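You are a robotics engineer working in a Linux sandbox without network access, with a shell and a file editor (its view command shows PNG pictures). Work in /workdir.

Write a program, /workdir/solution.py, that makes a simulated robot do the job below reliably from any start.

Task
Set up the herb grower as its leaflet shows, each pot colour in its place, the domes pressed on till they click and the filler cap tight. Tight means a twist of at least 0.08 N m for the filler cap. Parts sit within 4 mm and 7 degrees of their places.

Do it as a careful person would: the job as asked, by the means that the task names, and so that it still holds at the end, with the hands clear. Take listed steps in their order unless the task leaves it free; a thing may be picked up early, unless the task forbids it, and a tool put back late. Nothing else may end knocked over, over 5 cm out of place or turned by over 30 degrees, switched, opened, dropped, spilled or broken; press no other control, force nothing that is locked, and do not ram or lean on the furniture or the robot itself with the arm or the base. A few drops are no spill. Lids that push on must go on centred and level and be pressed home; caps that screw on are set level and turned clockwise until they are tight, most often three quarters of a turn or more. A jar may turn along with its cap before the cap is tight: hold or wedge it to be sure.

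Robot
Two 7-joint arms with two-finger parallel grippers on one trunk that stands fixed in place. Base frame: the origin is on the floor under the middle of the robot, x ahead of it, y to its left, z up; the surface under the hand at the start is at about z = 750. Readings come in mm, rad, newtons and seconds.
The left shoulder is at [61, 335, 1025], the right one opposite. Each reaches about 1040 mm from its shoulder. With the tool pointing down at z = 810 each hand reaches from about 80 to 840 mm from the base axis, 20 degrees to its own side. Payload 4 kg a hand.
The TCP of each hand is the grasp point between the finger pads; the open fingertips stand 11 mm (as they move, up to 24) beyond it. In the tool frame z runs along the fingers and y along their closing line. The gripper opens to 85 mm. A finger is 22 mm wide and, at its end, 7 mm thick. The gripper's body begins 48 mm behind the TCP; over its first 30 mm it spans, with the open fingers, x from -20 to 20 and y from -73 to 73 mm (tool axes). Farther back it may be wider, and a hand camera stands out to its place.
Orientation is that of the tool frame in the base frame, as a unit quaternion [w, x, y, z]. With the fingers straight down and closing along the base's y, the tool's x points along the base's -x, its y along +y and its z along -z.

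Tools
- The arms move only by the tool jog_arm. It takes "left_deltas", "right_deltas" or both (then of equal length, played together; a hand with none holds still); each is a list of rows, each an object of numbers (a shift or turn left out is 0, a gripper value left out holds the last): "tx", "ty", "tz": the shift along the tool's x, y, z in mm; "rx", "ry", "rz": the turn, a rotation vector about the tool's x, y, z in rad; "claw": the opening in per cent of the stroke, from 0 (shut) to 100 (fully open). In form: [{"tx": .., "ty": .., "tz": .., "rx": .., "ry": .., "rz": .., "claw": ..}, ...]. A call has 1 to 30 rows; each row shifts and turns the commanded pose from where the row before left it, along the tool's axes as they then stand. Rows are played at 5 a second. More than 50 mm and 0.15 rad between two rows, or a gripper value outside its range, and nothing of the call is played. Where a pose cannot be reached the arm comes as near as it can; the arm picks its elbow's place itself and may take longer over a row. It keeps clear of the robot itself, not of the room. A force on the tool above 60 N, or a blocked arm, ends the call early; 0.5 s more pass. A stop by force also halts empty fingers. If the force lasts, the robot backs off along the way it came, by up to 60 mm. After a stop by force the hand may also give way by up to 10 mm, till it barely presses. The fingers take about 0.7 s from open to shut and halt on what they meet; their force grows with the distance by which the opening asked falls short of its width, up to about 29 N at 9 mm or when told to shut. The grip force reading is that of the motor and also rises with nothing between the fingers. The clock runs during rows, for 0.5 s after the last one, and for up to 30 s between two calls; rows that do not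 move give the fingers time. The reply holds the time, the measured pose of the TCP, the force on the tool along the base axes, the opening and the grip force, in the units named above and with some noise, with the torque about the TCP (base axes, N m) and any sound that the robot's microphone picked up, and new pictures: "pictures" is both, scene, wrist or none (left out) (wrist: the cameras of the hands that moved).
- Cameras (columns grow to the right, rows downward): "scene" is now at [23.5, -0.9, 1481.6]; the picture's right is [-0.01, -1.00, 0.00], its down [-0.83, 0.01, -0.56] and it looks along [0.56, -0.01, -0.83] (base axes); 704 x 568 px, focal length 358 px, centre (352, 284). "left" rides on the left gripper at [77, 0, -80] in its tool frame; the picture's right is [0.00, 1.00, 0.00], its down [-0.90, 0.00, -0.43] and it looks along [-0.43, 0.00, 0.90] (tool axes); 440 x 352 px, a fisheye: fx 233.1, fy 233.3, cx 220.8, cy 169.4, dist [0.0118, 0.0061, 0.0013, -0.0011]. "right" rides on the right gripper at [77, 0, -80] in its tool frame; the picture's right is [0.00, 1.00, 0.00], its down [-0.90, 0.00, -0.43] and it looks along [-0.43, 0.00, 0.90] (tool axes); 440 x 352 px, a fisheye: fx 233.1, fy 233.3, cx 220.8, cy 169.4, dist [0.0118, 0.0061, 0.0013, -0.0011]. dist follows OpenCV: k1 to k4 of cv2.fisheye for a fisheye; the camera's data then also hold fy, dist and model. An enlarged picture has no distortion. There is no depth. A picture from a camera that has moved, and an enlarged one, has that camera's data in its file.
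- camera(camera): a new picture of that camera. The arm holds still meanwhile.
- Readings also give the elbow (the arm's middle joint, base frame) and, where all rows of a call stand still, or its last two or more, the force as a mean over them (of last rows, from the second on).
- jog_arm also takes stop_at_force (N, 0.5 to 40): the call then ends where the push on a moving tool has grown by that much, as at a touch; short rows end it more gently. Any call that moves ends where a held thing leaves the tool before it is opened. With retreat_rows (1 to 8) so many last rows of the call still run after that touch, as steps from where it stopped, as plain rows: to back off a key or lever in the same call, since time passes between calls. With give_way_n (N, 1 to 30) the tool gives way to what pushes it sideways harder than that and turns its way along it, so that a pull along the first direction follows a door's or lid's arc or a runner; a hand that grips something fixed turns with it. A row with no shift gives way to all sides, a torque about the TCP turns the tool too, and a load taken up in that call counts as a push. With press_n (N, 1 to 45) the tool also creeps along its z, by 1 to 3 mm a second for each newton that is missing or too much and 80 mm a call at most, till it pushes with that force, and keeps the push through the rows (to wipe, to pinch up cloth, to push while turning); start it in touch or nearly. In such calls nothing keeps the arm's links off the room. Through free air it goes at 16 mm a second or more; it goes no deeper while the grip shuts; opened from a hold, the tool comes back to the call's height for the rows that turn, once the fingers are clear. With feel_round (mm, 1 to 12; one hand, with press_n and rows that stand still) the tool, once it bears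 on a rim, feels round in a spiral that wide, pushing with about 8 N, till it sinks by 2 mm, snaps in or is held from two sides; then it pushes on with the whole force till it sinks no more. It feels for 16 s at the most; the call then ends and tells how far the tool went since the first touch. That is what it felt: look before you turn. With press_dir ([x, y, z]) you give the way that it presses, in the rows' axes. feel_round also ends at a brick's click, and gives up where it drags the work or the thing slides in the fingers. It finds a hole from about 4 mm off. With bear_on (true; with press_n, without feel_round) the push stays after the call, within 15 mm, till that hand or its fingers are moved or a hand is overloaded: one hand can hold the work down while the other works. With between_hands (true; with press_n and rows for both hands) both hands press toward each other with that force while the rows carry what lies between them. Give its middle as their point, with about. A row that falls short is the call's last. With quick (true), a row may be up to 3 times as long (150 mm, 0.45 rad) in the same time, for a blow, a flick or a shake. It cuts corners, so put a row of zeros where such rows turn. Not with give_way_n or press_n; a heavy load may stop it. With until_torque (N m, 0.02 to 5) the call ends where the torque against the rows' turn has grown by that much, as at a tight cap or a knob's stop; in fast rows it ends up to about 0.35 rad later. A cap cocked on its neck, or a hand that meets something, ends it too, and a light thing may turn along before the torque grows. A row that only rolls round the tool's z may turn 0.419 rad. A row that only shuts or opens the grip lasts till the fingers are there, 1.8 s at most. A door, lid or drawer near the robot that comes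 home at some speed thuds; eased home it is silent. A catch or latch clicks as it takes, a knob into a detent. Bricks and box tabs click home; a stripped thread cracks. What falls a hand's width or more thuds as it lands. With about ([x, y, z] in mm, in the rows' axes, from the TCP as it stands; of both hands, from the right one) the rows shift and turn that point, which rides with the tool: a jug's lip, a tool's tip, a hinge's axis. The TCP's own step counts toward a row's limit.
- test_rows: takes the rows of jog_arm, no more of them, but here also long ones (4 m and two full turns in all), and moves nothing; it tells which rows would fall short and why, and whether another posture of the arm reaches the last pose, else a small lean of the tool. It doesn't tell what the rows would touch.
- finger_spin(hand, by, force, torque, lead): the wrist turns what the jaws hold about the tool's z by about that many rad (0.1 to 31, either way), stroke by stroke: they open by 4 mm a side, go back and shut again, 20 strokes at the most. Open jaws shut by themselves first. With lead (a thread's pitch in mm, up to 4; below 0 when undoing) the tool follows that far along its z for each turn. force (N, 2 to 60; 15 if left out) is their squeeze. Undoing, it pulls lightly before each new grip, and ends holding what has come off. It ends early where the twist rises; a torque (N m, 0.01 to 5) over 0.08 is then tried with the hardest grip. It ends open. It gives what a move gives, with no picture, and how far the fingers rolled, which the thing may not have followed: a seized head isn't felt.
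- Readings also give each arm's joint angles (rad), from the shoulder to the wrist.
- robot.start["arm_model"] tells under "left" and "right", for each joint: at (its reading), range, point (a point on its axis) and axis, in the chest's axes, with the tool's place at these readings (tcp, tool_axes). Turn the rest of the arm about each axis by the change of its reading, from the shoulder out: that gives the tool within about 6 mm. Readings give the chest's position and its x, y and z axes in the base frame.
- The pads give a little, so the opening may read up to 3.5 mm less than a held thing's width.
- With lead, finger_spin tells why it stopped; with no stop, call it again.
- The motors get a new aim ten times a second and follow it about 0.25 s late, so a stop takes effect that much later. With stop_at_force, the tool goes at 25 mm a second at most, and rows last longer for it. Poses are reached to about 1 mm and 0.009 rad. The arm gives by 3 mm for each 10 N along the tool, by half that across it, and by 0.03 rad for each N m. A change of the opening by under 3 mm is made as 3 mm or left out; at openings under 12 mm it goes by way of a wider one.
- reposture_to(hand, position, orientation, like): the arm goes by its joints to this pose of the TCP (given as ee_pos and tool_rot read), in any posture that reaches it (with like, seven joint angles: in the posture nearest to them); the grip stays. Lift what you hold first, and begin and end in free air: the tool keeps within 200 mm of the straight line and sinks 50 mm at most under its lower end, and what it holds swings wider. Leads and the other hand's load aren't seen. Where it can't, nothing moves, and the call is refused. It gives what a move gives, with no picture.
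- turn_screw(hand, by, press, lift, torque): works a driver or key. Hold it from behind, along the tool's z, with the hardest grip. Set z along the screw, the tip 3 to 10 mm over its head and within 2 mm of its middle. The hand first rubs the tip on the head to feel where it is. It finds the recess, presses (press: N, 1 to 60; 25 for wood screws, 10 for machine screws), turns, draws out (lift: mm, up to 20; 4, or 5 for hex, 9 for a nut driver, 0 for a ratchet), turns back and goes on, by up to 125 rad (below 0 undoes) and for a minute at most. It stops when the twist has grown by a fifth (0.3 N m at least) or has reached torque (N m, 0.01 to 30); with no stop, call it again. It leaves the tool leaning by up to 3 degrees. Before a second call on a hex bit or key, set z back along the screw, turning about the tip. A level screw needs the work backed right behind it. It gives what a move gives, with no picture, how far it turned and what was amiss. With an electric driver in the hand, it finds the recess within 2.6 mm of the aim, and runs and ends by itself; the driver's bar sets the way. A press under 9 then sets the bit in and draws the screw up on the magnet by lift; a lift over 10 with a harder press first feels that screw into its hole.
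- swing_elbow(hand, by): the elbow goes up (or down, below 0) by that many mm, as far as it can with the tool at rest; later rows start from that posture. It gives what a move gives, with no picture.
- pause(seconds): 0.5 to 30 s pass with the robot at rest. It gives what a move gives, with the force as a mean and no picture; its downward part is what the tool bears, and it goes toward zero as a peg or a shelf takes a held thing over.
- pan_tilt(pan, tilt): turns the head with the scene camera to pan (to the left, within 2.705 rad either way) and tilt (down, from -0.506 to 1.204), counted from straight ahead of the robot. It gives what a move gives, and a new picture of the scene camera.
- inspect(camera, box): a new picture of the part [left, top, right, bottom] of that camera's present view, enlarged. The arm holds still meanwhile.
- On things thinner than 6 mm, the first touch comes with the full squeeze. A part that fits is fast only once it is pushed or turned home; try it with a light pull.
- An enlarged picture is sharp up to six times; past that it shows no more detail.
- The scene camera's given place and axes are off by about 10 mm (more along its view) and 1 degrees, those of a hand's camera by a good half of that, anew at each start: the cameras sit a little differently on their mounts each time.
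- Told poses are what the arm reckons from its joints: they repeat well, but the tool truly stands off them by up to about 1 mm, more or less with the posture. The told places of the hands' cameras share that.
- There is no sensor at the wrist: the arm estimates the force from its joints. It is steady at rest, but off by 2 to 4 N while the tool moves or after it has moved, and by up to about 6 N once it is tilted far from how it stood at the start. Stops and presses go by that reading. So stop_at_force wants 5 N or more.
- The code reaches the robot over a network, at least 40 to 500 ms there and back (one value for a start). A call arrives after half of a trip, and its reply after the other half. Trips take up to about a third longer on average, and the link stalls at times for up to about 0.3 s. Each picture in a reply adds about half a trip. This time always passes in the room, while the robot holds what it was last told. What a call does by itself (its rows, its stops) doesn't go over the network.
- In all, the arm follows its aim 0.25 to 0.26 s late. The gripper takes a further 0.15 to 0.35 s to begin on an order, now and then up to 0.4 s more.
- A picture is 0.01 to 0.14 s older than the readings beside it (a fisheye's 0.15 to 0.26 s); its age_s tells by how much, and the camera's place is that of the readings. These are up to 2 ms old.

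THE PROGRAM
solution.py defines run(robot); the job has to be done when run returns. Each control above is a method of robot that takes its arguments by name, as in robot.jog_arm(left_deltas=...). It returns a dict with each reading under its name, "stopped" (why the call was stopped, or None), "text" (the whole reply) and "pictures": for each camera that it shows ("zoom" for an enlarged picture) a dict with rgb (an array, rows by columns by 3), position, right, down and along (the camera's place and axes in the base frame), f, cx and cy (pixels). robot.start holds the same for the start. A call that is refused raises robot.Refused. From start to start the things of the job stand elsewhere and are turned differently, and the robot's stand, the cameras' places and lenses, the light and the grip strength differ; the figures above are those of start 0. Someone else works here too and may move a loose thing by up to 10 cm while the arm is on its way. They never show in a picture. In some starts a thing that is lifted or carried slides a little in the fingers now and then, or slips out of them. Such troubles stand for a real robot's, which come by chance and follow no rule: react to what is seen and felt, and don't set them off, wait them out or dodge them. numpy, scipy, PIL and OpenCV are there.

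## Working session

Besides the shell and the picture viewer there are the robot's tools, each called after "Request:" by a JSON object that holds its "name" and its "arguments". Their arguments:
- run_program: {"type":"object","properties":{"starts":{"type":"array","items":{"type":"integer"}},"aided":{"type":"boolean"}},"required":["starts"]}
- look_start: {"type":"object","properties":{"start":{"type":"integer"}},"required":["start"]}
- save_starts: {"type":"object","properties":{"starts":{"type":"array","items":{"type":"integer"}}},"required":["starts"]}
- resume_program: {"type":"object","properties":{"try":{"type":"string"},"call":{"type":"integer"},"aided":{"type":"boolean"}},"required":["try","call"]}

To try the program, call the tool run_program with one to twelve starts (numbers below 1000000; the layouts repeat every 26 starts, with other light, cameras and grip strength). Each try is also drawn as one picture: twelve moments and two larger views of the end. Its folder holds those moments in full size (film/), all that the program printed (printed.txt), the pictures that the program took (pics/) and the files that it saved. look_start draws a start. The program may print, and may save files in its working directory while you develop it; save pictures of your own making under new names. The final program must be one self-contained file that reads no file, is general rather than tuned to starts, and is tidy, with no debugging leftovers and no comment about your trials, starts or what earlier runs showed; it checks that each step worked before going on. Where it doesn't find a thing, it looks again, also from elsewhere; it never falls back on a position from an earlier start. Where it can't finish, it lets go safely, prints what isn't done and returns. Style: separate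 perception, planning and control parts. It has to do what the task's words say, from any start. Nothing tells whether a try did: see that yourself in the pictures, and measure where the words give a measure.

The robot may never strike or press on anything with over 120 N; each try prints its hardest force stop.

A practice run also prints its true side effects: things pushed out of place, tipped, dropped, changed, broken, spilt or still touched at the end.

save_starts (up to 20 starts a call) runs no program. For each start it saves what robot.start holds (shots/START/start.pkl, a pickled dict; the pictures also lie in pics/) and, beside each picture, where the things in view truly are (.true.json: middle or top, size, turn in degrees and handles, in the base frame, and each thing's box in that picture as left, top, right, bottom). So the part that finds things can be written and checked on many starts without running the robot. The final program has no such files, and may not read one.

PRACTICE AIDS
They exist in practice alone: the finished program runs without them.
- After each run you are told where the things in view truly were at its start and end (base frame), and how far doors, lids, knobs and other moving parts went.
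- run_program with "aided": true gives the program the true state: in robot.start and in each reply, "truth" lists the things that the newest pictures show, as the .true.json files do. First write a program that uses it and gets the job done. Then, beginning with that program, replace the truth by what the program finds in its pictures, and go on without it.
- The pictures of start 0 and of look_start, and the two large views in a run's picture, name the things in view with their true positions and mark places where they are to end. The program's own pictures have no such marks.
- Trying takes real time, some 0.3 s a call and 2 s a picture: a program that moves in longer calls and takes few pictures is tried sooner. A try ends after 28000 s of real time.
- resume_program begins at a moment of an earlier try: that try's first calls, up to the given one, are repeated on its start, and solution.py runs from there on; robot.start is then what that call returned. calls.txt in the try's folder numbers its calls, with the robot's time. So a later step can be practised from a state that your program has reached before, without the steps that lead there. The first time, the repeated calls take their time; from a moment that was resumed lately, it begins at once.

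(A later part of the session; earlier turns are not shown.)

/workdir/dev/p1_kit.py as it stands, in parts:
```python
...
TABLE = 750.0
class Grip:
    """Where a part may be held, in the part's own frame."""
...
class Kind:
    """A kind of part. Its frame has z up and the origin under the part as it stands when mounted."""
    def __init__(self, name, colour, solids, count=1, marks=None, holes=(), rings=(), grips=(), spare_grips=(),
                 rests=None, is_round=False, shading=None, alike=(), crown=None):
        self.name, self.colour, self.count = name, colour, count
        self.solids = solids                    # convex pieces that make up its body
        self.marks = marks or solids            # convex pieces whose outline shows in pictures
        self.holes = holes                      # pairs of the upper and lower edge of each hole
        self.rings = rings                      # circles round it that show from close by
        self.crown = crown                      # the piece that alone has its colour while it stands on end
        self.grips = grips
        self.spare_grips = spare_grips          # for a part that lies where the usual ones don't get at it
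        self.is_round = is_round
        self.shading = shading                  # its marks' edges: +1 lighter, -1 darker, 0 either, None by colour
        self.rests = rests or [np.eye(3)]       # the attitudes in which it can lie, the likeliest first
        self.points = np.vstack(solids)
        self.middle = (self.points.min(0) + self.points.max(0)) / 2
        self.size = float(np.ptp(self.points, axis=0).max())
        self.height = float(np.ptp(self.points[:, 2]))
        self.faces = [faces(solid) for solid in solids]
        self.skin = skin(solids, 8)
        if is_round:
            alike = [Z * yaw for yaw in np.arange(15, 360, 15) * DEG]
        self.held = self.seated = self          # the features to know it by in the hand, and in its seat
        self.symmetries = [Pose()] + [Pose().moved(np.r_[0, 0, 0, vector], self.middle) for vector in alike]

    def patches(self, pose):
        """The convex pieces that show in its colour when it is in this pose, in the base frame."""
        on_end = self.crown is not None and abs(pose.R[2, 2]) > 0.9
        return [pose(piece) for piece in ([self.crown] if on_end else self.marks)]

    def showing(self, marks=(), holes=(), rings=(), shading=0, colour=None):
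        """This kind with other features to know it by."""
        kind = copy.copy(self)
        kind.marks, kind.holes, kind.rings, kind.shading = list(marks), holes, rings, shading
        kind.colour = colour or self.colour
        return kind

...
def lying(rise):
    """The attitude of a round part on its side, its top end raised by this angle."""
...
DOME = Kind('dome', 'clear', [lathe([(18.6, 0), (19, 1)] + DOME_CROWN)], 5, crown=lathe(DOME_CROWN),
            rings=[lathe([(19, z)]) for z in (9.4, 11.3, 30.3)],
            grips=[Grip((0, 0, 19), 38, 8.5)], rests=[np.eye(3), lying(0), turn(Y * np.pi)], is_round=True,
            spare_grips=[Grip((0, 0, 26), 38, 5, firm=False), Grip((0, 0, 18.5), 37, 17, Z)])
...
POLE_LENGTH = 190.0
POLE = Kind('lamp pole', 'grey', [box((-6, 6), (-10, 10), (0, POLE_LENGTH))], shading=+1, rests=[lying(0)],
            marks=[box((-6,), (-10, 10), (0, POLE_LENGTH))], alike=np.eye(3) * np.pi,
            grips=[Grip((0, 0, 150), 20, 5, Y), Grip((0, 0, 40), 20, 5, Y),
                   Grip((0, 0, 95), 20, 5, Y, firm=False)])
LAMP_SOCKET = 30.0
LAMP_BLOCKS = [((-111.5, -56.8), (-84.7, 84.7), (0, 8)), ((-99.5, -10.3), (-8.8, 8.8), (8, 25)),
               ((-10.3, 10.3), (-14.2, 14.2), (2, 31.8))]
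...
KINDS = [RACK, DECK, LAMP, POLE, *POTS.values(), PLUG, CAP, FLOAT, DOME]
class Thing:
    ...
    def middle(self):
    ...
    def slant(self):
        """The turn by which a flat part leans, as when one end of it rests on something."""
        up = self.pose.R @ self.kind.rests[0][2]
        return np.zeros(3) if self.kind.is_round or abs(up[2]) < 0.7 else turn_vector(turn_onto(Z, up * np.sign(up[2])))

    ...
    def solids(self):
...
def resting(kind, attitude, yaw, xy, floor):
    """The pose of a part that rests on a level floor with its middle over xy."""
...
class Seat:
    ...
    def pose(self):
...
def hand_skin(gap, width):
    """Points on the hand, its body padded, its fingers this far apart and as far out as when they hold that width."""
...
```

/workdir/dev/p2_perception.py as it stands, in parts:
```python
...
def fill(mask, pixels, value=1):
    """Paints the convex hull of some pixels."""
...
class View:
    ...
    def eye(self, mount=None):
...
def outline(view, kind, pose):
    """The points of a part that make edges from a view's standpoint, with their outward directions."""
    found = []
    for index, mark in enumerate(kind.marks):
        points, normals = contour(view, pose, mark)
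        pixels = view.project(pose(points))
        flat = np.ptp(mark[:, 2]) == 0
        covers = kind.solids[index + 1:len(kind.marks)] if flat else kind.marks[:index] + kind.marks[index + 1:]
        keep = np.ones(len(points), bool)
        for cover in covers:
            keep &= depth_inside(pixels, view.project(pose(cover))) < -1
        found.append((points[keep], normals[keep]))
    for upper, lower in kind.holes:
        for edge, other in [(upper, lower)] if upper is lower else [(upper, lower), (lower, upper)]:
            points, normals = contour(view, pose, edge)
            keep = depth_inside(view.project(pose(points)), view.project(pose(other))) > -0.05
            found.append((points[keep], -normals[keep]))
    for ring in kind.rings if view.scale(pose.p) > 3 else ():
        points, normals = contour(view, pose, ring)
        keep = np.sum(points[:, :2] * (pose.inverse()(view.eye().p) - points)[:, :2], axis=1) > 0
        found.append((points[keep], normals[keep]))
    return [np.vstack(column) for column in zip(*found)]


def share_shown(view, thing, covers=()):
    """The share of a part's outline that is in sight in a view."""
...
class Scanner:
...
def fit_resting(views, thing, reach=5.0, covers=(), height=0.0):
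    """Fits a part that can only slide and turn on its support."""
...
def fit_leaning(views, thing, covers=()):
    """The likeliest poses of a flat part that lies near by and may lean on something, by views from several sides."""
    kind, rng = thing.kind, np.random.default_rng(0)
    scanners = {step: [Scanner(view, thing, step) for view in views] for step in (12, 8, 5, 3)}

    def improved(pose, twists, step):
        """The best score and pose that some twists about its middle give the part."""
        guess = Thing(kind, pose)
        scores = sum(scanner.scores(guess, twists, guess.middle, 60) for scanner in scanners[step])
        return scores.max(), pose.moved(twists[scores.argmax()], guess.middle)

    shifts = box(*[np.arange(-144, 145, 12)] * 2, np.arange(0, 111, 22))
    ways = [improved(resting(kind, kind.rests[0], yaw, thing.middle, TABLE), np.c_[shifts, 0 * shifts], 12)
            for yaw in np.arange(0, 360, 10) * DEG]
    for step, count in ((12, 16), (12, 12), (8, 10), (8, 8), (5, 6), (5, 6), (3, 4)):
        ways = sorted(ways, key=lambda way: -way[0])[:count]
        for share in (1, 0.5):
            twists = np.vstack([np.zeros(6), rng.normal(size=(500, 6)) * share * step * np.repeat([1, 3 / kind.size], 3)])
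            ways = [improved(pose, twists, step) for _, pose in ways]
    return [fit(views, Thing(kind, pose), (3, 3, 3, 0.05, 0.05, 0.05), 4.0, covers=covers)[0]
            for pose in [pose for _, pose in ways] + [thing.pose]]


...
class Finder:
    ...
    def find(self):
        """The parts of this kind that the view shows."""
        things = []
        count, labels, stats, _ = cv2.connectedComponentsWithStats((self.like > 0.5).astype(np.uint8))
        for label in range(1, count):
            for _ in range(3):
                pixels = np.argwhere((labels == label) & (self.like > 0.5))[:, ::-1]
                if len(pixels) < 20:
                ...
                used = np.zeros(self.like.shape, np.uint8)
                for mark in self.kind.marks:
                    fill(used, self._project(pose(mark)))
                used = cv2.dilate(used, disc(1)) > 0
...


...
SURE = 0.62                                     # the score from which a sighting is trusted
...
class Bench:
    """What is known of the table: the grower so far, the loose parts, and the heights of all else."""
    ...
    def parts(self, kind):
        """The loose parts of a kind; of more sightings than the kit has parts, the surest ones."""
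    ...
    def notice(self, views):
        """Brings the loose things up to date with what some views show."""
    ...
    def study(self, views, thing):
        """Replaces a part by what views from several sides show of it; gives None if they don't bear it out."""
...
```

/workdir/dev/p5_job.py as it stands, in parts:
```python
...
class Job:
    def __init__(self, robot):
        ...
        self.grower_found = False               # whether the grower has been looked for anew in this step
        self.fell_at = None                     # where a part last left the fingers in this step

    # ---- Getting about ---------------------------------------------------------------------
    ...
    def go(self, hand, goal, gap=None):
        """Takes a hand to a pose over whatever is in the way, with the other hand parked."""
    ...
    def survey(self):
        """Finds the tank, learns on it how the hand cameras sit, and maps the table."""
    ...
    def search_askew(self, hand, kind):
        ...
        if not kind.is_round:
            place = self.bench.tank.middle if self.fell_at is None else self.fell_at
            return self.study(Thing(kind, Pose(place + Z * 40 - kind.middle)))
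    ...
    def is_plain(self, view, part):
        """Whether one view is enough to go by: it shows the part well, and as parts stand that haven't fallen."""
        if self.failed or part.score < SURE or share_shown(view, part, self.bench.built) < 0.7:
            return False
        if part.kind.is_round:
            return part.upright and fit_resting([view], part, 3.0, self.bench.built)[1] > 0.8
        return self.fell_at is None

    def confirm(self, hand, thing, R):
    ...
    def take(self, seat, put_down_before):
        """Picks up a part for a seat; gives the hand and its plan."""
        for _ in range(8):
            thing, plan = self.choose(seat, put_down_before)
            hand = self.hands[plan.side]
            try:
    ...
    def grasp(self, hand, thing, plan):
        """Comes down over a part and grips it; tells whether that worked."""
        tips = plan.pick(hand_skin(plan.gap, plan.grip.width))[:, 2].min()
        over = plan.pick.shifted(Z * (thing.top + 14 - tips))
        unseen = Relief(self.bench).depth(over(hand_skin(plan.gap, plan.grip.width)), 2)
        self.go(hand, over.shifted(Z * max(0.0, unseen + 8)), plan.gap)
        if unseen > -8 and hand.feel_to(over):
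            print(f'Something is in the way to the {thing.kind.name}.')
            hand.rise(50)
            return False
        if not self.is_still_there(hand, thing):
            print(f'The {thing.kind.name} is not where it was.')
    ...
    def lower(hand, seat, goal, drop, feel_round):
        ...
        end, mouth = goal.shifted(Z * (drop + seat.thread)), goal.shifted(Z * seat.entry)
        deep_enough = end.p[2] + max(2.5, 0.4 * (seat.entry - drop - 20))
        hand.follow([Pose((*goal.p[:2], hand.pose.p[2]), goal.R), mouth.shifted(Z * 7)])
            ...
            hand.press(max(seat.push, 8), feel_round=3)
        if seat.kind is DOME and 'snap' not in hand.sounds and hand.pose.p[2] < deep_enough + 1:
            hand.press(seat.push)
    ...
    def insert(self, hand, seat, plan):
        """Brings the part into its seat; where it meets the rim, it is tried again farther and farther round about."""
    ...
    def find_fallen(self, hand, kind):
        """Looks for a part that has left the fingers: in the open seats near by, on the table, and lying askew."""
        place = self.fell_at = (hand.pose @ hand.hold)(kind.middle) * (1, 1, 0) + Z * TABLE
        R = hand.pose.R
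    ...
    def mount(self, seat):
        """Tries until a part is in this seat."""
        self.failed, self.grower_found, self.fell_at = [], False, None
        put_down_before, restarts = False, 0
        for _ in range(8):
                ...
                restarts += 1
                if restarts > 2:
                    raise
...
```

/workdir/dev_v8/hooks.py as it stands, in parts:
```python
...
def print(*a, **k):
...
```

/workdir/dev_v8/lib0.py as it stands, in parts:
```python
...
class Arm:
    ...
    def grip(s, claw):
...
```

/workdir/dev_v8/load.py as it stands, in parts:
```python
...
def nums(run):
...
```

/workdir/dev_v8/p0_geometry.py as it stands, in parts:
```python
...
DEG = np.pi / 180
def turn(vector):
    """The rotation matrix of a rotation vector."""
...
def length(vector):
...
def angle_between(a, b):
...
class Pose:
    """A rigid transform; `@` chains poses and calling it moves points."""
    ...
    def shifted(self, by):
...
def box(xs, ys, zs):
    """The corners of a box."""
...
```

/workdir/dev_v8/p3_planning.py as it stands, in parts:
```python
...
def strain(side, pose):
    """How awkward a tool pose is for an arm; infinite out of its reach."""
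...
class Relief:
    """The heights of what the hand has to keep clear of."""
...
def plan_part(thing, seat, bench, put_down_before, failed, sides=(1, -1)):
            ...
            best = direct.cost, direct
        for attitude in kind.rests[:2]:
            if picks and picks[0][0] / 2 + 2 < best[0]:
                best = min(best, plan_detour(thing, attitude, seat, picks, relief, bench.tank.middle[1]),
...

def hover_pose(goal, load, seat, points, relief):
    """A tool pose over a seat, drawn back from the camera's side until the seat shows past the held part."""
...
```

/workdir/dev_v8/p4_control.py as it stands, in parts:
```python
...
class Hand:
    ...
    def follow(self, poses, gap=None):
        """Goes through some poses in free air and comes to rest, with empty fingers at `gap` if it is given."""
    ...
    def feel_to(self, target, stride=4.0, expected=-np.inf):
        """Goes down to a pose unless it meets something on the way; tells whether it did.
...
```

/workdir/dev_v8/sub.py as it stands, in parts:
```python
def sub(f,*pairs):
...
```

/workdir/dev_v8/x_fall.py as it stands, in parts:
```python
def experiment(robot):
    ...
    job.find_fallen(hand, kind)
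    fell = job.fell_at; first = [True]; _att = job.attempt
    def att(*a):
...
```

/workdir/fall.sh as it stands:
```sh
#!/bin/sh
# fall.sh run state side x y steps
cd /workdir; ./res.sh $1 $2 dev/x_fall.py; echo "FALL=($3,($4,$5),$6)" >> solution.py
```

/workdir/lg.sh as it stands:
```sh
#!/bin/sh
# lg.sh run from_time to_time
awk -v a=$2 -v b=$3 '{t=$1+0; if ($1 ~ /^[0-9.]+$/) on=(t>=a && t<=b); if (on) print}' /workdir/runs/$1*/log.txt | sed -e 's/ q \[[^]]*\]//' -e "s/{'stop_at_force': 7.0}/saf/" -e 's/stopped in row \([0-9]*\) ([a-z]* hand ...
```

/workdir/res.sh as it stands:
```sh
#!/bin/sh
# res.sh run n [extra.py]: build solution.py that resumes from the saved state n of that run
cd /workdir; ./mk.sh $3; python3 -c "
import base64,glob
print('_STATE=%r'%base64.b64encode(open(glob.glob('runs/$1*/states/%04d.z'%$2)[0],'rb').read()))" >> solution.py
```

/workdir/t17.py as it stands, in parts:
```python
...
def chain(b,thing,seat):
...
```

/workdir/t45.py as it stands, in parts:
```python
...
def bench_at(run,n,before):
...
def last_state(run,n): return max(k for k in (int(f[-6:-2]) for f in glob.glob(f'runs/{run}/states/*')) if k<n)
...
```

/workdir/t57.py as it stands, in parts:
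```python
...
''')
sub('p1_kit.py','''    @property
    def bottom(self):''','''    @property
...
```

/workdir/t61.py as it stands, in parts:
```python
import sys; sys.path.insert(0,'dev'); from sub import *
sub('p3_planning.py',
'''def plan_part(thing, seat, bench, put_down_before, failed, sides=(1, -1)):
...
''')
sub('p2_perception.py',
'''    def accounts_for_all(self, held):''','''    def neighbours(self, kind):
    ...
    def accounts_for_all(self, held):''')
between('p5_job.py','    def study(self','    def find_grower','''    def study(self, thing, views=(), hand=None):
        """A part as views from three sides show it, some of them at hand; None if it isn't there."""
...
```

```bash
cd /workdir; ./lg.sh 031_start138 899 990 200 | head -44
```

```text
 899.8 #509 r 12 [ 667. -329.5 818. ] yaw -60 tilt 55 F [-1.6, 0.3, 0.0] g 84.8 
 899.8 study [504, 507, 510] 4.2s dome [ 701.7 -388.2 769. ] -> [ 701.5 -388.5 769. ] tilt 90 bottom 750.0 0.74 
 899.8 plan dome [ 701.5 -388.5 769. ] 0.2s cost 4.3 side -1 pick [ 701.4 -379.9 784.9] yaw -90 tilt 40 gap 64 drop 0.0 -> seat [529.2 -45.7 855.4] yaw -105 tilt -50
 907.2 #512 r 9 [ 701.6 -380.1 825.9] yaw -89 tilt 40 F [-1.7, 0.8, 0.1] g 64.0 
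 907.2 fit 513 dome q 0.98 moved [ 0. -0.4 -0. ] [-0. -0. -0.2] 
 910.6 #514 r 11 {'stop_at_force': 7} [ 701.4 -380.3 784.4] yaw -89 tilt 40 F [-1.0, 0.3, -0.5] g 64.0 
 912.1 #515 r 1 [ 701.7 -380.1 785. ] yaw -89 tilt 40 F [-1.2, 0.6, -0.1] g 34.4 
 918.4 #517 r 27 [529.3 -45.7 896.1] yaw -105 tilt -50 F [-1.0, -2.1, -2.0] g 34.4 
 918.4 fit 518 dome q 0.79 moved [ 0.3 -0.1 0.1] [0.1 0.2 0. ] 
 918.4 fit 518 dome q 0.95 moved [0. 0.1 0. ] [0.2 0.1 0. ] 
 918.4 fit 518 green pot q 0.70 moved [0.5 0.7 0. ] [ 0. 0. -0.] true-err [ 0.8 1.9 -0. ] tilt 0 yaw -12.0
 918.4 fit 518 green pot q 0.74 moved [-0.2 -0.6 0.4] [-0. -0. -0.] true-err [0.7 1.2 0.4] tilt 0 yaw -12.0
 920.4 #519 r 3 [528.8 -45.7 878.5] yaw -104 tilt -49 F [-0.2, -1.5, -1.6] g 36.9 
 922.3 #520 r 6 {'stop_at_force': 7} [529. -46.1 868.1] yaw -105 tilt -49 F [-0.9, -2.3, -0.3] g 36.9 
 924.1 #521 r 5 {'stop_at_force': 7} [530. -44.9 859.3] yaw -105 tilt -49 F [0.3, -3.7, -1.4] g 36.9 TOUCH5 
 925.6 #522 r 4 {'stop_at_force': 7} [529.2 -45.9 858.9] yaw -105 tilt -50 F [0.0, -3.7, -2.7] g 36.9 TOUCH4 
 927.3 #523 r 5 {'press_n': 12} [529.2 -45.8 858.4] yaw -105 tilt -50 F [-2.1, -4.7, 12.9] g 36.9 
 929.0 #524 r 5 {'press_n': 28} [529.2 -46.1 858.5] yaw -105 tilt -50 F [-4.4, -5.5, 27.8] g 36.9 
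 930.3 #525 r 3 [529. -45.7 862.8] yaw -105 tilt -49 F [-0.8, -2.4, -0.4] g 36.9 
 932.0 #527 r 4 [528.7 -45.8 896.8] yaw -105 tilt -49 F [0.3, -2.0, -3.1] g 36.9 
 932.0 fit 528 dome q 0.95 moved [ 0.1 -0. 0.2] [0.1 0.1 0. ] 
 932.0 fit 528 dome q 0.96 moved [ 0.1 -0.2 0.3] [ 1. -0.2 0. ] 
 932.0 fit 528 green pot q 0.52 moved [ 0.3 -0.3 0. ] [-0. 0. -0.] true-err [ 0.6 2.1 -0. ] tilt 0 yaw -13.0
 932.0 fit 528 green pot q 0.80 moved [-0.3 -1.2 1. ] [ 0. -0. -0.] true-err [0.3 0.9 0.9] tilt 0 yaw -13.0
 933.9 #529 r 3 [528.7 -46.1 878.2] yaw -105 tilt -49 F [-0.4, -2.7, 0.6] g 36.9 
 935.7 #530 r 6 {'stop_at_force': 7} [528.9 -46.6 868. ] yaw -104 tilt -49 F [-0.3, -2.6, -2.6] g 36.9 
 937.4 #531 r 5 {'stop_at_force': 7} [529.4 -46. 859.1] yaw -105 tilt -49 F [0.2, -2.8, -0.4] g 36.9 TOUCH5 
 938.8 #532 r 4 {'stop_at_force': 7} [528.6 -46.9 859.1] yaw -105 tilt -49 F [0.1, -2.6, 0.9] g 36.9 TOUCH3 
 940.4 #533 r 5 {'press_n': 12} [528.7 -46.9 858.6] yaw -105 tilt -50 F [-2.0, -4.0, 11.8] g 36.9 
 957.3 #534 r 5 {'press_n': 28, 'feel_round': 3} [530.8 -44.7 858.9] yaw -106 tilt -49 F [-2.4, -5.3, 3.9] g 36.9 {'went': [2.0, 2.0, 0.2]} 
 959.0 #535 r 5 {'press_n': 28} [531. -44.8 858.4] yaw -105 tilt -50 F [-8.1, -9.6, 28.3] g 36.9 
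 960.3 #536 r 3 [532.5 -43.8 863.8] yaw -105 tilt -49 F [-1.5, -1.9, -3.3] g 36.9 
 961.9 #538 r 4 [528.7 -46.5 896.5] yaw -105 tilt -49 F [0.9, -2.1, 0.0] g 36.9 
 961.9 fit 539 dome q 0.92 moved [-0. -0. 0.2] [ 0. 0. -0.] 
 961.9 fit 539 dome q 0.87 moved [-0.1 0.8 -0.1] [-0.1 0.2 -0. ] 
 961.9 fit 539 green pot q 0.62 moved [-0.1 -0.4 0. ] [ 0. -0. -0.] true-err [ 0.9 1.7 -0. ] tilt 0 yaw -14.0
 961.9 fit 539 green pot q 0.80 moved [-0.3 -1. 0.7] [-0. -0. 0.] true-err [0.6 0.7 0.6] tilt 0 yaw -14.0
 963.8 #540 r 3 [531.4 -44.6 878.7] yaw -105 tilt -49 F [-0.7, -2.2, -0.8] g 36.9 
 965.7 #541 r 6 {'stop_at_force': 7} [531.6 -44.1 867.9] yaw -105 tilt -49 F [0.0, -1.9, -0.2] g 36.9 
 967.2 #542 r 5 {'stop_at_force': 7} [531.9 -44.4 863.3] yaw -105 tilt -50 F [0.3, -2.9, -1.2] g 36.9 TOUCH4 
 968.6 #543 r 6 {'stop_at_force': 7} [532. -44.7 863.6] yaw -104 tilt -49 F [0.8, -3.2, -1.2] g 36.9 TOUCH3 
 970.2 #544 r 5 {'press_n': 12} [532. -44.6 863.2] yaw -105 tilt -50 F [-2.3, -5.7, 11.8] g 36.9 
 971.5 #545 r 3 [531.1 -44.7 871. ] yaw -105 tilt -49 F [0.3, -1.6, -2.3] g 36.9 
 972.8 #546 r 3 [530.4 -47. 878.7] yaw -105 tilt -49 F [-0.8, -1.0, -3.6] g 36.9 
```

```bash
cd /workdir; cat > t67.py <<'E'
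exec(open('t45.py').read().split("if __name__=='__main__':\n    run")[0])
def show(b): return ' '.join('%s t%.0f %.2f'%(t.middle[:2].round(),np.degrees(angle_between(t.pose.R[:,2],Z)),t.score) for t in sorted([t for t in b.loose if t.kind is DOME],key=lambda t:-t.score))
for run,ns in (('031_start133',(411,414,599,619,622,625,628)),('031_start128',(415,)),('031_start135',(369,)),('031_start138',(409,))):
    for n in ns:
        n=min(nums(run),key=lambda k:abs(k-n))
        v=lv(run,n); b=Bench(v.built[0]); b.built=v.built; b.notice([v]); print(run,n,show(b))
for run in sorted(glob.glob('runs/025_*')+glob.glob('runs/031_*'))[::2]:
    V,tank=survey(run[5:]); out=[]
    for rests in (DOME.rests[:2],DOME.rests):
        keep=DOME.rests; DOME.rests=rests; K=KINDS[:]; KINDS[:]=[DOME]
        b=Bench(tank); b.notice(V); out.append(show(b)); DOME.rests=keep; KINDS[:]=K
    print(run[5:],'same' if out[0]==out[1] else '\n  '+out[0]+'\n  '+out[1])
E
python3 t67.py
```

```text
031_start133 411 [ 421. -119.] t180 0.81
031_start133 414 [ 421. -119.] t180 0.64
031_start133 599 [ 423. -122.] t90 0.55
031_start133 619 [413. -89.] t180 0.79
031_start133 622 [413. -87.] t0 0.79
031_start133 625 [363. -97.] t180 0.79
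031_start133 628 [363. -97.] t180 0.70
031_start128 415 [422. -36.] t180 0.76
031_start135 369 [780.  -3.] t0 0.72 [ 545. -354.] t180 0.70 [ 820. -199.] t0 0.53
031_start138 409 [ 600. -275.] t180 0.79 [ 467. -161.] t90 0.52
025_start104 
  [ 685. -487.] t0 0.93 [ 424. -423.] t0 0.92 [715. -58.] t0 0.90 [437. -24.] t0 0.87 [ 711. -160.] t0 0.87 [ 526. -700.] t90 0.71 [ 688. -292.] t0 0.63 [ 527. -619.] t90 0.61 [ 517. -663.] t0 0.58
  [ 685. -487.] t0 0.93 [ 424. -423.] t0 0.92 [715. -58.] t0 0.90 [437. -24.] t0 0.87 [ 711. -160.] t0 0.87 [ 526. -700.] t90 0.71 [ 688. -292.] t0 0.63 [ 527. -619.] t90 0.61
025_start106 same
025_start108 
  [ 834. -378.] t0 0.90 [ 757. -551.] t0 0.89 [ 572. -363.] t0 0.87 [ 583. -507.] t0 0.86 [ 646. -548.] t0 0.84 [ 741. -354.] t0 0.60 [ 520. -708.] t0 0.57
  [ 834. -378.] t0 0.90 [ 757. -551.] t0 0.89 [ 572. -363.] t0 0.87 [ 583. -507.] t0 0.86 [ 646. -548.] t0 0.84 [ 738. -352.] t0 0.58 [ 520. -708.] t0 0.57
025_start110 
  [ 742. -238.] t0 0.91 [440. -12.] t0 0.91 [ 589. -363.] t0 0.87 [ 634. -267.] t0 0.81 [ 408. -316.] t0 0.79 [ 529. -618.] t90 0.61 [ 528. -700.] t90 0.61 [ 780. -427.] t0 0.59 [ 516. -662.] t0 0.52
  [ 742. -238.] t0 0.91 [440. -12.] t0 0.91 [ 589. -363.] t0 0.87 [ 634. -267.] t0 0.81 [ 408. -315.] t0 0.77 [ 529. -618.] t90 0.61 [ 528. -700.] t90 0.61 [ 784. -423.] t0 0.59 [ 516. -662.] t0 0.52
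025_start112 same
025_start114 same
031_start128 same
031_start130 
  [ 686. -486.] t0 0.97 [437. -23.] t0 0.91 [715. -57.] t0 0.89 [ 711. -159.] t0 0.84 [ 425. -422.] t0 0.83 [ 528. -700.] t90 0.71 [ 686. -291.] t0 0.61 [ 517. -661.] t0 0.54 [ 490. -615.] t0 0.51
  [ 686. -486.] t0 0.97 [437. -23.] t0 0.91 [715. -57.] t0 0.89 [ 711. -159.] t0 0.84 [ 425. -422.] t0 0.83 [ 528. -700.] t90 0.71 [ 686. -291.] t0 0.61 [ 490. -615.] t0 0.51
031_start132 
  [376. -62.] t0 0.94 [ 359. -195.] t0 0.93 [ 694. -557.] t0 0.91 [ 417. -518.] t0 0.87 [ 443. -217.] t0 0.86 [ 733. -332.] t0 0.61 [ 528. -676.] t90 0.56
  [376. -62.] t0 0.94 [ 359. -195.] t0 0.93 [ 694. -557.] t0 0.91 [ 417. -518.] t0 0.87 [ 443. -217.] t0 0.86 [ 733. -332.] t0 0.61 [ 520. -720.] t180 0.56 [ 528. -676.] t90 0.56
031_start134 same
031_start136 
  [ 407. -315.] t0 0.89 [ 741. -237.] t0 0.87 [ 634. -265.] t0 0.87 [ 589. -362.] t0 0.86 [440. -12.] t0 0.81 [ 527. -699.] t90 0.66 [ 516. -662.] t0 0.61 [ 780. -427.] t0 0.58
  [ 407. -315.] t0 0.89 [ 741. -237.] t0 0.87 [ 634. -265.] t0 0.87 [ 589. -362.] t0 0.86 [440. -12.] t0 0.81 [ 527. -699.] t90 0.66 [ 516. -662.] t0 0.61 [ 780. -430.] t90 0.58
031_start138 same
```

```bash
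cd /workdir; python3 - <<'E'
import sys; sys.path.insert(0,'dev')
from sub import *
sub('p1_kit.py',
"rests=None, is_round=False, shading=None, alike=(), crown=None):","rests=None, is_round=False, shading=None, alike=(), crown=None, sides=None):",
'''        self.grips = grips
''','''        self.sides = sides                      # faces of which only the uppermost shows, in place of the marks
        self.grips = grips
''',
'''    def patches(self, pose):''','''    def marks_at(self, pose):
        return [max(self.sides, key=lambda side: side.mean(0) @ pose.R[2])] if self.sides else self.marks

    def patches(self, pose):''',
"if on_end else self.marks)]","if on_end else self.marks_at(pose))]",
"        kind.colour = colour or self.colour\n","        kind.colour, kind.sides = colour or self.colour, None\n",
'''POLE = Kind('lamp pole', 'grey', [box((-6, 6), (-10, 10), (0, POLE_LENGTH))], shading=+1, rests=[lying(0)],
            marks=[box((-6,), (-10, 10), (0, POLE_LENGTH))], alike=np.eye(3) * np.pi,
            grips=[Grip((0, 0, 150), 20, 5, Y), Grip((0, 0, 40), 20, 5, Y),
                   Grip((0, 0, 95), 20, 5, Y, firm=False)])''',
'''POLE = Kind('lamp pole', 'grey', [box((-6, 6), (-10, 10), (0, POLE_LENGTH))], shading=+1,
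            rests=[lying(0), turn(X * np.pi / 2) @ lying(0)], alike=np.eye(3) * np.pi,
            sides=[box(xs, ys, (0, POLE_LENGTH)) for sign in (-1, 1)
                   for xs, ys in (((6 * sign,), (-10, 10)), ((-6, 6), (10 * sign,)))],
            grips=[Grip((0, 0, z), width, depth, axis, firm=z != 95)
                   for width, depth, axis in ((20, 5, Y), (12, 8, X)) for z in (150, 40, 95)])''',
'''        up = self.pose.R @ self.kind.rests[0][2]
''','''        up = max((self.pose.R @ rest[2] for rest in self.kind.rests), key=lambda axis: abs(axis[2]))
''')
sub('p2_perception.py',
'''    found = []
    for index, mark in enumerate(kind.marks):''','''    found, marks = [], kind.marks_at(pose)
    for index, mark in enumerate(marks):''',
"kind.solids[index + 1:len(kind.marks)] if flat else kind.marks[:index] + kind.marks[index + 1:]","kind.solids[index + 1:len(marks)] if flat else marks[:index] + marks[index + 1:]",
"for mark in self.kind.marks:\n                    fill(used","for mark in self.kind.marks_at(pose):\n                    fill(used",
'''    ways = [improved(resting(kind, kind.rests[0], yaw, thing.middle, TABLE), np.c_[shifts, 0 * shifts], 12)
            for yaw in np.arange(0, 360, 10) * DEG]''','''    ways = [improved(resting(kind, rest, yaw, thing.middle, TABLE), np.c_[shifts, 0 * shifts], 12)
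            for rest in kind.rests for yaw in np.arange(0, 360, 10) * DEG]''')
sub('p3_planning.py',
"        for attitude in kind.rests[:2]:\n","        for attitude in kind.rests[:2 if kind.is_round else 1]:\n",
'''def hover_pose(goal, load''','''def plan_approach(side, pose, points, relief):
    """Where to feel one's way to a tool pose from, if that is close to things: from above it, or else from the front."""
    starts, rise = [], 0.0
    for back in range(0, 81, 10):
        drawn = pose.shifted(-X * back)
        rise = max(rise, relief.depth(drawn(points), 2, clutter=False) + 8)
        starts.append(drawn.shifted(Z * max(rise, relief.depth(drawn(points), 2) + 8)))
    return next((start for start in starts if strain(side, start) < np.inf), starts[0])


def hover_pose(goal, load''')
sub('p5_job.py',
'''        tips = plan.pick(hand_skin(plan.gap, plan.grip.width))[:, 2].min()
        over = plan.pick.shifted(Z * (thing.top + 14 - tips))
        unseen = Relief(self.bench).depth(over(hand_skin(plan.gap, plan.grip.width)), 2)
        self.go(hand, over.shifted(Z * max(0.0, unseen + 8)), plan.gap)
        if unseen > -8 and hand.feel_to(over):
            print(f'Something is in the way to the {thing.kind.name}.')
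            hand.rise(50)
            return False
''','''        points = hand_skin(plan.gap, plan.grip.width)
        over = plan.pick.shifted(Z * (thing.top + 14 - plan.pick(points)[:, 2].min()))
        start = plan_approach(hand.side, over, points, Relief(self.bench))
        self.go(hand, start, plan.gap)
        if length(start.p - over.p) > 0 and hand.feel_to(over):
            print(f'Something is in the way to the {thing.kind.name}.')
            hand.follow([Pose((*hand.pose.p[:2], start.p[2]), start.R), start])
            return False
''',
'''        self.fell_at = None                     # where a part last left the fingers in this step
''','''        self.fell_at = {}                       # for each kind, where a part of it last left the fingers
''',
"place = self.bench.tank.middle if self.fell_at is None else self.fell_at","place = self.fell_at.get(kind, self.bench.tank.middle)",
'''        if self.failed or part.score < SURE or share_shown(view, part, self.bench.built) < 0.7:
            return False
        if part.kind.is_round:
            return part.upright and fit_resting([view], part, 3.0, self.bench.built)[1] > 0.8
        return self.fell_at is None
''','''        if self.failed or part.kind in self.fell_at or part.score < SURE or share_shown(view, part, self.bench.built) < 0.7:
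            return False
        return not part.kind.is_round or part.upright and fit_resting([view], part, 3.0, self.bench.built)[1] > 0.8
''',
"place = self.fell_at = (hand","place = self.fell_at[kind] = (hand",
"        self.failed, self.grower_found, self.fell_at = [], False, None\n","        self.failed, self.grower_found = [], False\n",
"        for _ in range(8):\n            try:\n                put_down_before","        for _ in range(12):\n            try:\n                put_down_before",
"if restarts > 2:","if restarts > 3:",
"deep_enough = end.p[2] + max(2.5, 0.4 * (seat.entry - drop - 20))","deep_enough = end.p[2] + max(4 if seat.kind is DOME else 2.5, 0.4 * (seat.entry - drop - 20))",
"and hand.pose.p[2] < deep_enough + 1:","and hand.pose.p[2] < deep_enough:")
s=open('dev/x_fall.py').read()
a=s.index("    fell = job.fell_at"); b=s.index("    try:")
open('dev/x_fall.py','w').write(s[:a]+s[b:])
E
cat > t68.py <<'E'
exec(open('t45.py').read().split("if __name__=='__main__':\n    run")[0])
def show(t): return '%s %s %.2f'%(t.middle.round(1),'narrow' if abs(t.pose.R[2,1])>.7 else 'wide',t.score)
for run,ns in (('031_start130',(528,531,534,537)),('031_start136',(574,577,580,583)),('031_start139',(623,)),('031_start137',(640,))):
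    for n in ns:
        n=min(nums(run),key=lambda k:abs(k-n))
        v=lv(run,n); b=Bench(v.built[0]); b.built=v.built; b.notice([v]); print(run,n,[show(t) for t in b.loose if t.kind is POLE],[(t['centre'],t['tilt']) for t in v.truth if 'pole' in t['name'] and 'centre' in t])
for run,ns in (('031_start130',(531,534,537)),('031_start136',(577,580,583))):
    b,S,seat=bench_at(run,ns[0],last_state(run,ns[0])); V=[lv(run,n) for n in ns]; b.notice(V[:1])
    t0=time.time(); t=b.study(V,b.parts(POLE)[0]); print(show(t),time.time()-t0); chain(b,t,seat)
K=KINDS[:]; KINDS[:]=[POLE]
for run in sorted(glob.glob('runs/025_*')+glob.glob('runs/031_*')):
    V,tank=survey(run[5:]); b=Bench(tank); b.notice(V); print(run[5:],[show(t) for t in b.loose])
E
python3 t68.py
```

```text
031_start130 528 ['[698.  107.2 760. ] narrow 0.87'] [([698.0, 106.0, 760.0], 90)]
031_start130 531 ['[697.8 107.1 760. ] narrow 0.90'] [([698.0, 106.0, 760.0], 90)]
031_start130 534 ['[697.2 106.8 760. ] narrow 0.71'] [([698.0, 106.0, 760.0], 90)]
031_start130 537 ['[697.6 105.6 760. ] narrow 0.88'] [([698.0, 106.0, 760.0], 90)]
031_start136 574 ['[600.8 183.3 760. ] narrow 0.86'] [([601.0, 182.0, 760.0], 90)]
031_start136 577 ['[601.8 182.6 760. ] narrow 0.88'] [([601.0, 182.0, 760.0], 90)]
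031_start136 580 ['[601.6 183.1 760. ] narrow 0.83'] [([601.0, 182.0, 760.0], 90)]
031_start136 583 ['[600.5 183.4 760. ] narrow 0.83'] [([601.0, 182.0, 760.0], 90)]
031_start139 625 [] [([712.0, -211.0, 756.0], 90)]
031_start137 640 ['[753.6 138.8 756. ] wide 0.77', '[796.4  46.5 756. ] wide 0.54'] [([760.0, 165.0, 756.0], 90)]
[697.9 105.9 760. ] narrow 0.81 5.7730584144592285
  0.2s cost 3.6 side 1 grip [  0.   0. 150.] gap 38 pick [673.9 168.2 775. ] yaw -69 tilt 55 -> seat [649.6 -24.4 941.5] yaw 90 tilt -35 tilt 0
[601.  182.8 760. ] narrow 0.85 6.275345325469971
  0.6s cost 7.3 side 1 grip [ 0.  0. 40.] gap 38 pick [547.  154.3 778.7] yaw 28 tilt 25 -> seat [650.4 -19.5 935.9] yaw 90 tilt -65 tilt 180
025_start104 ['[582.1 401.7 756. ] wide 0.96', '[ 590.  -281.5  756. ] wide 0.55', '[591.2 697.3 756. ] wide 0.55', '[ 624.2 -281.   756. ] wide 0.51']
025_start105 ['[556.5 473.4 756. ] wide 0.98']
025_start106 ['[505.8 375.7 756. ] wide 0.90', '[863.1 723.4 756. ] wide 0.66']
025_start107 ['[500.5 454.5 756. ] wide 0.95', '[589.7 699.9 756. ] wide 0.55']
025_start108 ['[564.7 360.9 756. ] wide 0.88', '[861.3 721.5 756. ] wide 0.66']
025_start109 ['[516.5 395.6 756. ] wide 0.97', '[860.8 723.1 756. ] wide 0.64', '[589.4 647.  756. ] wide 0.56']
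025_start110 ['[520.2 414.3 756. ] wide 0.97', '[589.3 699.6 756. ] wide 0.55', '[796.8  76.  756. ] wide 0.51']
025_start111 ['[688.9 445.1 756. ] wide 0.91']
025_start112 ['[491.4 448.9 756. ] wide 0.96']
025_start113 ['[539.4 311.4 756. ] wide 0.96', '[577.9 593.9 756. ] wide 0.57', '[963.9 713.1 756. ] wide 0.54']
025_start114 ['[620.1 481.1 756. ] wide 0.96', '[293.3 481.9 756. ] wide 0.53', '[ 294.4 -451.1  756. ] wide 0.52', '[681.5 752.4 756. ] wide 0.51']
025_start115 ['[560.6 460.  756. ] wide 0.97']
031_start128 ['[555.8 495.4 756. ] wide 0.97', '[ 773.9 -313.7  756. ] wide 0.53', '[774.2  50.1 756. ] wide 0.51']
031_start129 ['[462.3 433.  756. ] wide 0.97', '[590.6 698.9 756. ] wide 0.58', '[ 642.1 -294.6  756. ] wide 0.55']
031_start130 ['[581.8 402.9 756. ] wide 0.94', '[ 590.7 -304.   756. ] wide 0.57', '[589.  698.2 756. ] wide 0.54', '[880.8 715.  756. ] wide 0.53']
031_start131 ['[555.9 476.7 756. ] wide 0.96']
031_start132 ['[504.9 373.1 756. ] wide 0.98', '[862.3 721.1 756. ] wide 0.63']
031_start133 ['[500.6 454.8 756. ] wide 0.96', '[592.  699.7 756. ] wide 0.59']
031_start134 ['[565.4 362.1 756. ] wide 0.96', '[861.6 723.3 756. ] wide 0.66']
031_start135 ['[517.4 394.6 756. ] wide 0.97', '[860.4 720.  756. ] wide 0.63']
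031_start136 ['[520.3 415.1 756. ] wide 0.92', '[589.  700.6 756. ] wide 0.59']
031_start137 ['[690.3 445.3 756. ] wide 0.96']
031_start138 ['[490.  447.6 756. ] wide 0.97', '[796.1 100.1 756. ] wide 0.51']
031_start139 ['[539.2 311.1 756. ] wide 0.98', '[1000.7  730.2  756. ] wide 0.58', '[560.8 594.2 756. ] wide 0.54']
```

```bash
cd /workdir; for a in "130 lamp.pole" "136 lamp.pole" "139 lamp.pole" "129 plug" "133 dome" "128 dome" "135 dome" "138 dome"; do set -- $a; f=runs/031_start$1/log.txt; n=$(grep -n "FORCED DROP of $2" $f | head -1 | cut -d: -f1); echo "-- $1 $2"; head -$n $f | grep "== state" | tail -1; head -$n $f | grep " plan " | tail -1 | cut -c1-90; sed -n "$((n+2))p" $f | cut -c1-40; done
```

```text
-- 130 lamp.pole
 832.0 == state 492 before lamp pole 19
 866.2   plan lamp pole [619.8 279.6 756. ] 0.2s cost 3.6 side 1 pick [619.3 346.1 774.4] 
 879.6   #518 jog_ l 1  [ 625.2   95.4 1
-- 136 lamp.pole
 875.6 == state 540 before lamp pole 19
 903.6   plan lamp pole [539.2 280.2 756. ] 0.3s cost 3.6 side 1 pick [538.2 346.8 774.4] 
 915.8   #564 jog_ l 1  [ 589.3  140.2 1
-- 139 lamp.pole
1043.7 == state 589 before lamp pole 19
1087.0   plan lamp pole [539.7 179.  756. ] 0.2s cost 3.9 side 1 pick [572.4 236.9 774.5] 
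1101.6   #616 jog_ l 1  [ 631.1 -137.6 1
-- 129 plug
 314.0 == state 189 before plug 7
 317.6   plan plug [695.5  62.5 777. ] 0.6s cost 1.7 side 1 pick [693.8  64.3 812.5] yaw -
 329.8   #200 jog_ l 1  [637.8  48.2 918
-- 133 dome
 635.8 == state 390 before dome 15
 640.3   plan dome [ 407.3 -347.8  768.5] 1.4s cost 1.6 side -1 pick [ 407.3 -347.8  783.2
 654.2   #401 jog_ r 1  [ 493.5 -109.8  
-- 128 dome
 685.9 == state 382 before dome 15
 727.9   plan dome [ 370.6 -412.1  768.5] 1.4s cost 1.9 side -1 pick [ 370.6 -412.1  783.2
 750.5   #399 jog_ r 1  [507.4 -23.2 894
-- 135 dome
 513.4 == state 348 before dome 14
 517.1   plan dome [ 573.5 -381.7  768.5] 0.8s cost 1.1 side -1 pick [ 573.5 -381.7  783.2
 529.7   #359 jog_ r 1  [ 594.5 -207.1  
-- 138 dome
 645.0 == state 394 before dome 16
 650.0   plan dome [ 586.1 -456.1  768.5] 0.9s cost 2.2 side -1 pick [ 588.3 -452.4  785.6
 663.3   #405 jog_ r 1  [ 564.7 -260.3  
```

```bash
cd /workdir; ./fall.sh 031_start130 492 1 582 402 2
```

```text
2495 solution.py
```

Request:
{"name": "resume_program", "arguments": {"try": "031_start130", "call": 518, "aided": true}}

```text
start 130: the program ran to its end; ended at 1099 s after 149 calls; force stops 0; side effects: none; picture: runs/032_start130/film.png
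truly, at the start (base frame, mm): pot deck middle [415.0, 255.0, 765.0], turned -14.0 degrees; green net pot middle [599.0, 135.0, 776.0], turned -18.0 degrees; seedling plug middle [547.0, -246.0, 777.0], turned 148.0 degrees; purple net pot middle [682.0, 129.0, 776.0], turned -7.0 degrees; seedling plug middle [403.0, -474.0, 777.0], turned -170.0 degrees; yellow net pot middle [854.0, 264.0, 776.0], turned -109.0 degrees; seedling plug middle [592.0, -415.0, 777.0], turned 96.0 degrees; yellow net pot middle [585.0, 464.0, 776.0], turned -14.0 degrees; seedling plug middle [449.0, -86.0, 777.0], turned 153.0 degrees; green net pot middle [869.0, 353.0, 776.0], turned 63.0 degrees; seedling plug middle [378.0, -119.0, 777.0], turned 121.0 degrees; level float middle [822.0, -299.0, 790.0], turned 27.0 degrees; lamp pole middle [582.0, 403.0, 756.0], turned -88.0 degrees; grow lamp middle [642.0, -292.0, 766.0], turned -90.0 degrees; grow dome middle [715.0, -57.0, 768.0], turned -101.0 degrees; grow dome middle [437.0, -24.0, 768.0], turned -133.0 degrees
truly, at the end (base frame, mm): pot deck middle [564.0, -40.0, 827.0], turned -90.0 degrees; green net pot middle [598.0, 36.0, 810.0], turned -105.0 degrees; seedling plug middle [598.0, -38.0, 815.0], turned 170.0 degrees; purple net pot middle [598.0, -39.0, 810.0], turned -22.0 degrees; seedling plug middle [531.0, -77.0, 815.0], turned -137.0 degrees; yellow net pot middle [597.0, -114.0, 810.0], turned -170.0 degrees; seedling plug middle [532.0, 2.0, 815.0], turned 153.0 degrees; yellow net pot middle [532.0, 1.0, 810.0], turned -71.0 degrees; seedling plug middle [597.0, 37.0, 815.0], turned 147.0 degrees; green net pot middle [532.0, -79.0, 810.0], turned -29.0 degrees; seedling plug middle [597.0, -114.0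, 815.0], turned 97.0 degrees; level float middle [521.0, 57.0, 815.0], turned 132.0 degrees; lamp pole middle [648.0, -40.0, 875.0], turned 90.0 degrees; grow lamp middle [596.0, -40.0, 956.0], turned -90.0 degrees; grow dome middle [598.0, 36.0, 847.0], turned -88.0 degrees; grow dome middle [598.0, -39.0, 847.0], turned -103.0 degrees
ok lamp pole
ok lamp
```

```bash
cd /workdir; ./fall.sh 031_start139 589 1 540 311 2
```

```text
2495 solution.py
```

Request:
{"name": "resume_program", "arguments": {"try": "031_start139", "call": 616, "aided": true}}

```text
start 139: the program ran to its end; ended at 1285 s after 98 calls; force stops 0; side effects: none; picture: runs/033_start139/film.png
truly, at the start (base frame, mm): pot deck middle [600.0, 161.0, 765.0], turned -90.0 degrees; green net pot middle [839.0, 191.0, 776.0], turned -17.0 degrees; seedling plug middle [387.0, -496.0, 777.0], turned -77.0 degrees; purple net pot middle [757.0, 215.0, 776.0], turned -126.0 degrees; seedling plug middle [669.0, -506.0, 777.0], turned 179.0 degrees; yellow net pot middle [707.0, -140.0, 776.0], turned -151.0 degrees; seedling plug middle [448.0, -516.0, 761.0], turned 107.0 degrees; yellow net pot middle [722.0, 330.0, 776.0], turned -102.0 degrees; seedling plug middle [357.0, -415.0, 777.0], turned 78.0 degrees; green net pot middle [397.0, 123.0, 776.0], turned 168.0 degrees; seedling plug middle [339.0, -489.0, 777.0], turned 17.0 degrees; level float middle [387.0, -223.0, 790.0], turned 83.0 degrees; lamp pole middle [539.0, 312.0, 756.0], turned -91.0 degrees; grow lamp middle [705.0, -369.0, 766.0], turned -88.0 degrees; grow dome middle [417.0, -98.0, 768.0], turned 130.0 degrees; grow dome middle [330.0, -327.0, 768.0], turned 128.0 degrees
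truly, at the end (base frame, mm): pot deck middle [564.0, -140.0, 827.0], turned -90.0 degrees; green net pot middle [533.0, -179.0, 810.0], turned -78.0 degrees; seedling plug middle [532.0, -98.0, 815.0], turned -22.0 degrees; purple net pot middle [599.0, -140.0, 810.0], turned -137.0 degrees; seedling plug middle [599.0, -139.0, 815.0], turned -154.0 degrees; yellow net pot middle [533.0, -99.0, 810.0], turned 173.0 degrees; seedling plug middle [599.0, -215.0, 815.0], turned -154.0 degrees; yellow net pot middle [599.0, -214.0, 810.0], turned -145.0 degrees; seedling plug middle [601.0, -64.0, 815.0], turned 103.0 degrees; green net pot middle [599.0, -64.0, 810.0], turned 140.0 degrees; seedling plug middle [533.0, -180.0, 815.0], turned 65.0 degrees; level float middle [520.0, -44.0, 815.0], turned 98.0 degrees; lamp pole middle [648.0, -140.0, 875.0], turned -90.0 degrees; grow lamp middle [596.0, -139.0, 956.0], turned -90.0 degrees; grow dome middle [599.0, -64.0, 847.0], turned 119.0 degrees; grow dome middle [533.0, -99.0, 847.0], turned 151.0 degrees
ok lamp pole
ok lamp
```

```bash
cd /workdir; ./fall.sh 031_start129 189 1 695 62 5
```

```text
2495 solution.py
```

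Request:
{"name": "resume_program", "arguments": {"try": "031_start129", "call": 200, "aided": true}}

```text
start 129: the program ran to its end; ended at 676 s after 176 calls; force stops 0; side effects: none; picture: runs/034_start129/film.png
truly, at the start (base frame, mm): pot deck middle [508.0, 294.0, 765.0], turned -179.0 degrees; green net pot middle [667.0, 460.0, 776.0], turned -70.0 degrees; seedling plug middle [695.0, 62.0, 777.0], turned 42.0 degrees; purple net pot middle [895.0, 262.0, 776.0], turned 31.0 degrees; seedling plug middle [413.0, -96.0, 777.0], turned 173.0 degrees; yellow net pot middle [801.0, 221.0, 776.0], turned -61.0 degrees; seedling plug middle [414.0, -237.0, 777.0], turned 178.0 degrees; yellow net pot middle [694.0, 175.0, 776.0], turned -59.0 degrees; seedling plug middle [532.0, -205.0, 777.0], turned 115.0 degrees; green net pot middle [724.0, -35.0, 776.0], turned -129.0 degrees; seedling plug middle [363.0, -157.0, 777.0], turned -24.0 degrees; level float middle [528.0, -301.0, 795.0], turned -179.0 degrees; lamp pole middle [462.0, 433.0, 756.0], turned -105.0 degrees; grow lamp middle [694.0, -305.0, 766.0], turned -90.0 degrees; grow dome middle [588.0, -305.0, 768.0], turned -153.0 degrees; grow dome middle [836.0, -355.0, 768.0], turned -161.0 degrees
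truly, at the end (base frame, mm): pot deck middle [566.0, -40.0, 827.0], turned -90.0 degrees; green net pot middle [534.0, -81.0, 810.0], turned -129.0 degrees; seedling plug middle [534.0, -80.0, 815.0], turned -139.0 degrees; purple net pot middle [600.0, -41.0, 810.0], turned 3.0 degrees; seedling plug middle [599.0, 36.0, 815.0], turned 171.0 degrees; yellow net pot middle [534.0, 0.0, 810.0], turned -106.0 degrees; seedling plug middle [599.0, -115.0, 815.0], turned -176.0 degrees; yellow net pot middle [599.0, -116.0, 810.0], turned -88.0 degrees; seedling plug middle [600.0, -40.0, 815.0], turned 108.0 degrees; green net pot middle [599.0, 35.0, 810.0], turned -98.0 degrees; seedling plug middle [534.0, 0.0, 815.0], turned -1.0 degrees; level float middle [528.0, -301.0, 795.0], turned -179.0 degrees; lamp pole middle [462.0, 433.0, 756.0], turned -105.0 degrees; grow lamp middle [694.0, -305.0, 766.0], turned -90.0 degrees; grow dome middle [588.0, -305.0, 768.0], turned -153.0 degrees; grow dome middle [836.0, -355.0, 768.0], turned -161.0 degrees
ok plug
ok plug
ok plug
ok plug
ok plug
```

```bash
cd /workdir; ./fall.sh 031_start133 390 -1 407 -348 2
```

```text
2495 solution.py
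```

Request:
{"name": "resume_program", "arguments": {"try": "031_start133", "call": 401, "aided": true}}

```text
start 133: the program ran to its end; ended at 1106 s after 209 calls; force stops 0; side effects: none; picture: runs/035_start133/film.png
truly, at the start (base frame, mm): pot deck middle [411.0, 230.0, 765.0], turned -163.0 degrees; green net pot middle [672.0, 195.0, 776.0], turned 30.0 degrees; seedling plug middle [431.0, -94.0, 777.0], turned -137.0 degrees; purple net pot middle [856.0, 189.0, 776.0], turned -1.0 degrees; seedling plug middle [563.0, -535.0, 777.0], turned 68.0 degrees; yellow net pot middle [728.0, 113.0, 776.0], turned -8.0 degrees; seedling plug middle [414.0, -294.0, 777.0], turned -72.0 degrees; yellow net pot middle [701.0, 423.0, 776.0], turned -79.0 degrees; seedling plug middle [359.0, -138.0, 777.0], turned 89.0 degrees; green net pot middle [849.0, 305.0, 776.0], turned -123.0 degrees; seedling plug middle [783.0, -479.0, 777.0], turned -80.0 degrees; level float middle [567.0, -301.0, 790.0], turned -76.0 degrees; lamp pole middle [500.0, 455.0, 756.0], turned -71.0 degrees; grow lamp middle [697.0, -337.0, 766.0], turned -89.0 degrees; grow dome middle [723.0, -27.0, 768.0], turned 148.0 degrees; grow dome middle [407.0, -349.0, 768.0], turned -98.0 degrees
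truly, at the end (base frame, mm): pot deck middle [566.0, -40.0, 827.0], turned -90.0 degrees; green net pot middle [601.0, 36.0, 810.0], turned 15.0 degrees; seedling plug middle [601.0, 36.0, 815.0], turned -127.0 degrees; purple net pot middle [600.0, -41.0, 810.0], turned 32.0 degrees; seedling plug middle [534.0, -2.0, 815.0], turned -70.0 degrees; yellow net pot middle [600.0, -114.0, 810.0], turned -41.0 degrees; seedling plug middle [601.0, -115.0, 815.0], turned -67.0 degrees; yellow net pot middle [534.0, 0.0, 810.0], turned -125.0 degrees; seedling plug middle [601.0, -41.0, 815.0], turned 87.0 degrees; green net pot middle [533.0, -80.0, 810.0], turned 164.0 degrees; seedling plug middle [533.0, -82.0, 815.0], turned -93.0 degrees; level float middle [567.0, -301.0, 790.0], turned -76.0 degrees; lamp pole middle [500.0, 455.0, 756.0], turned -71.0 degrees; grow lamp middle [697.0, -337.0, 766.0], turned -89.0 degrees; grow dome middle [601.0, 36.0, 847.0], turned 154.0 degrees; grow dome middle [533.0, -80.0, 847.0], turned -30.0 degrees
ok dome
821 Starting this step anew: no grasp on a dome is free.
ok dome
```

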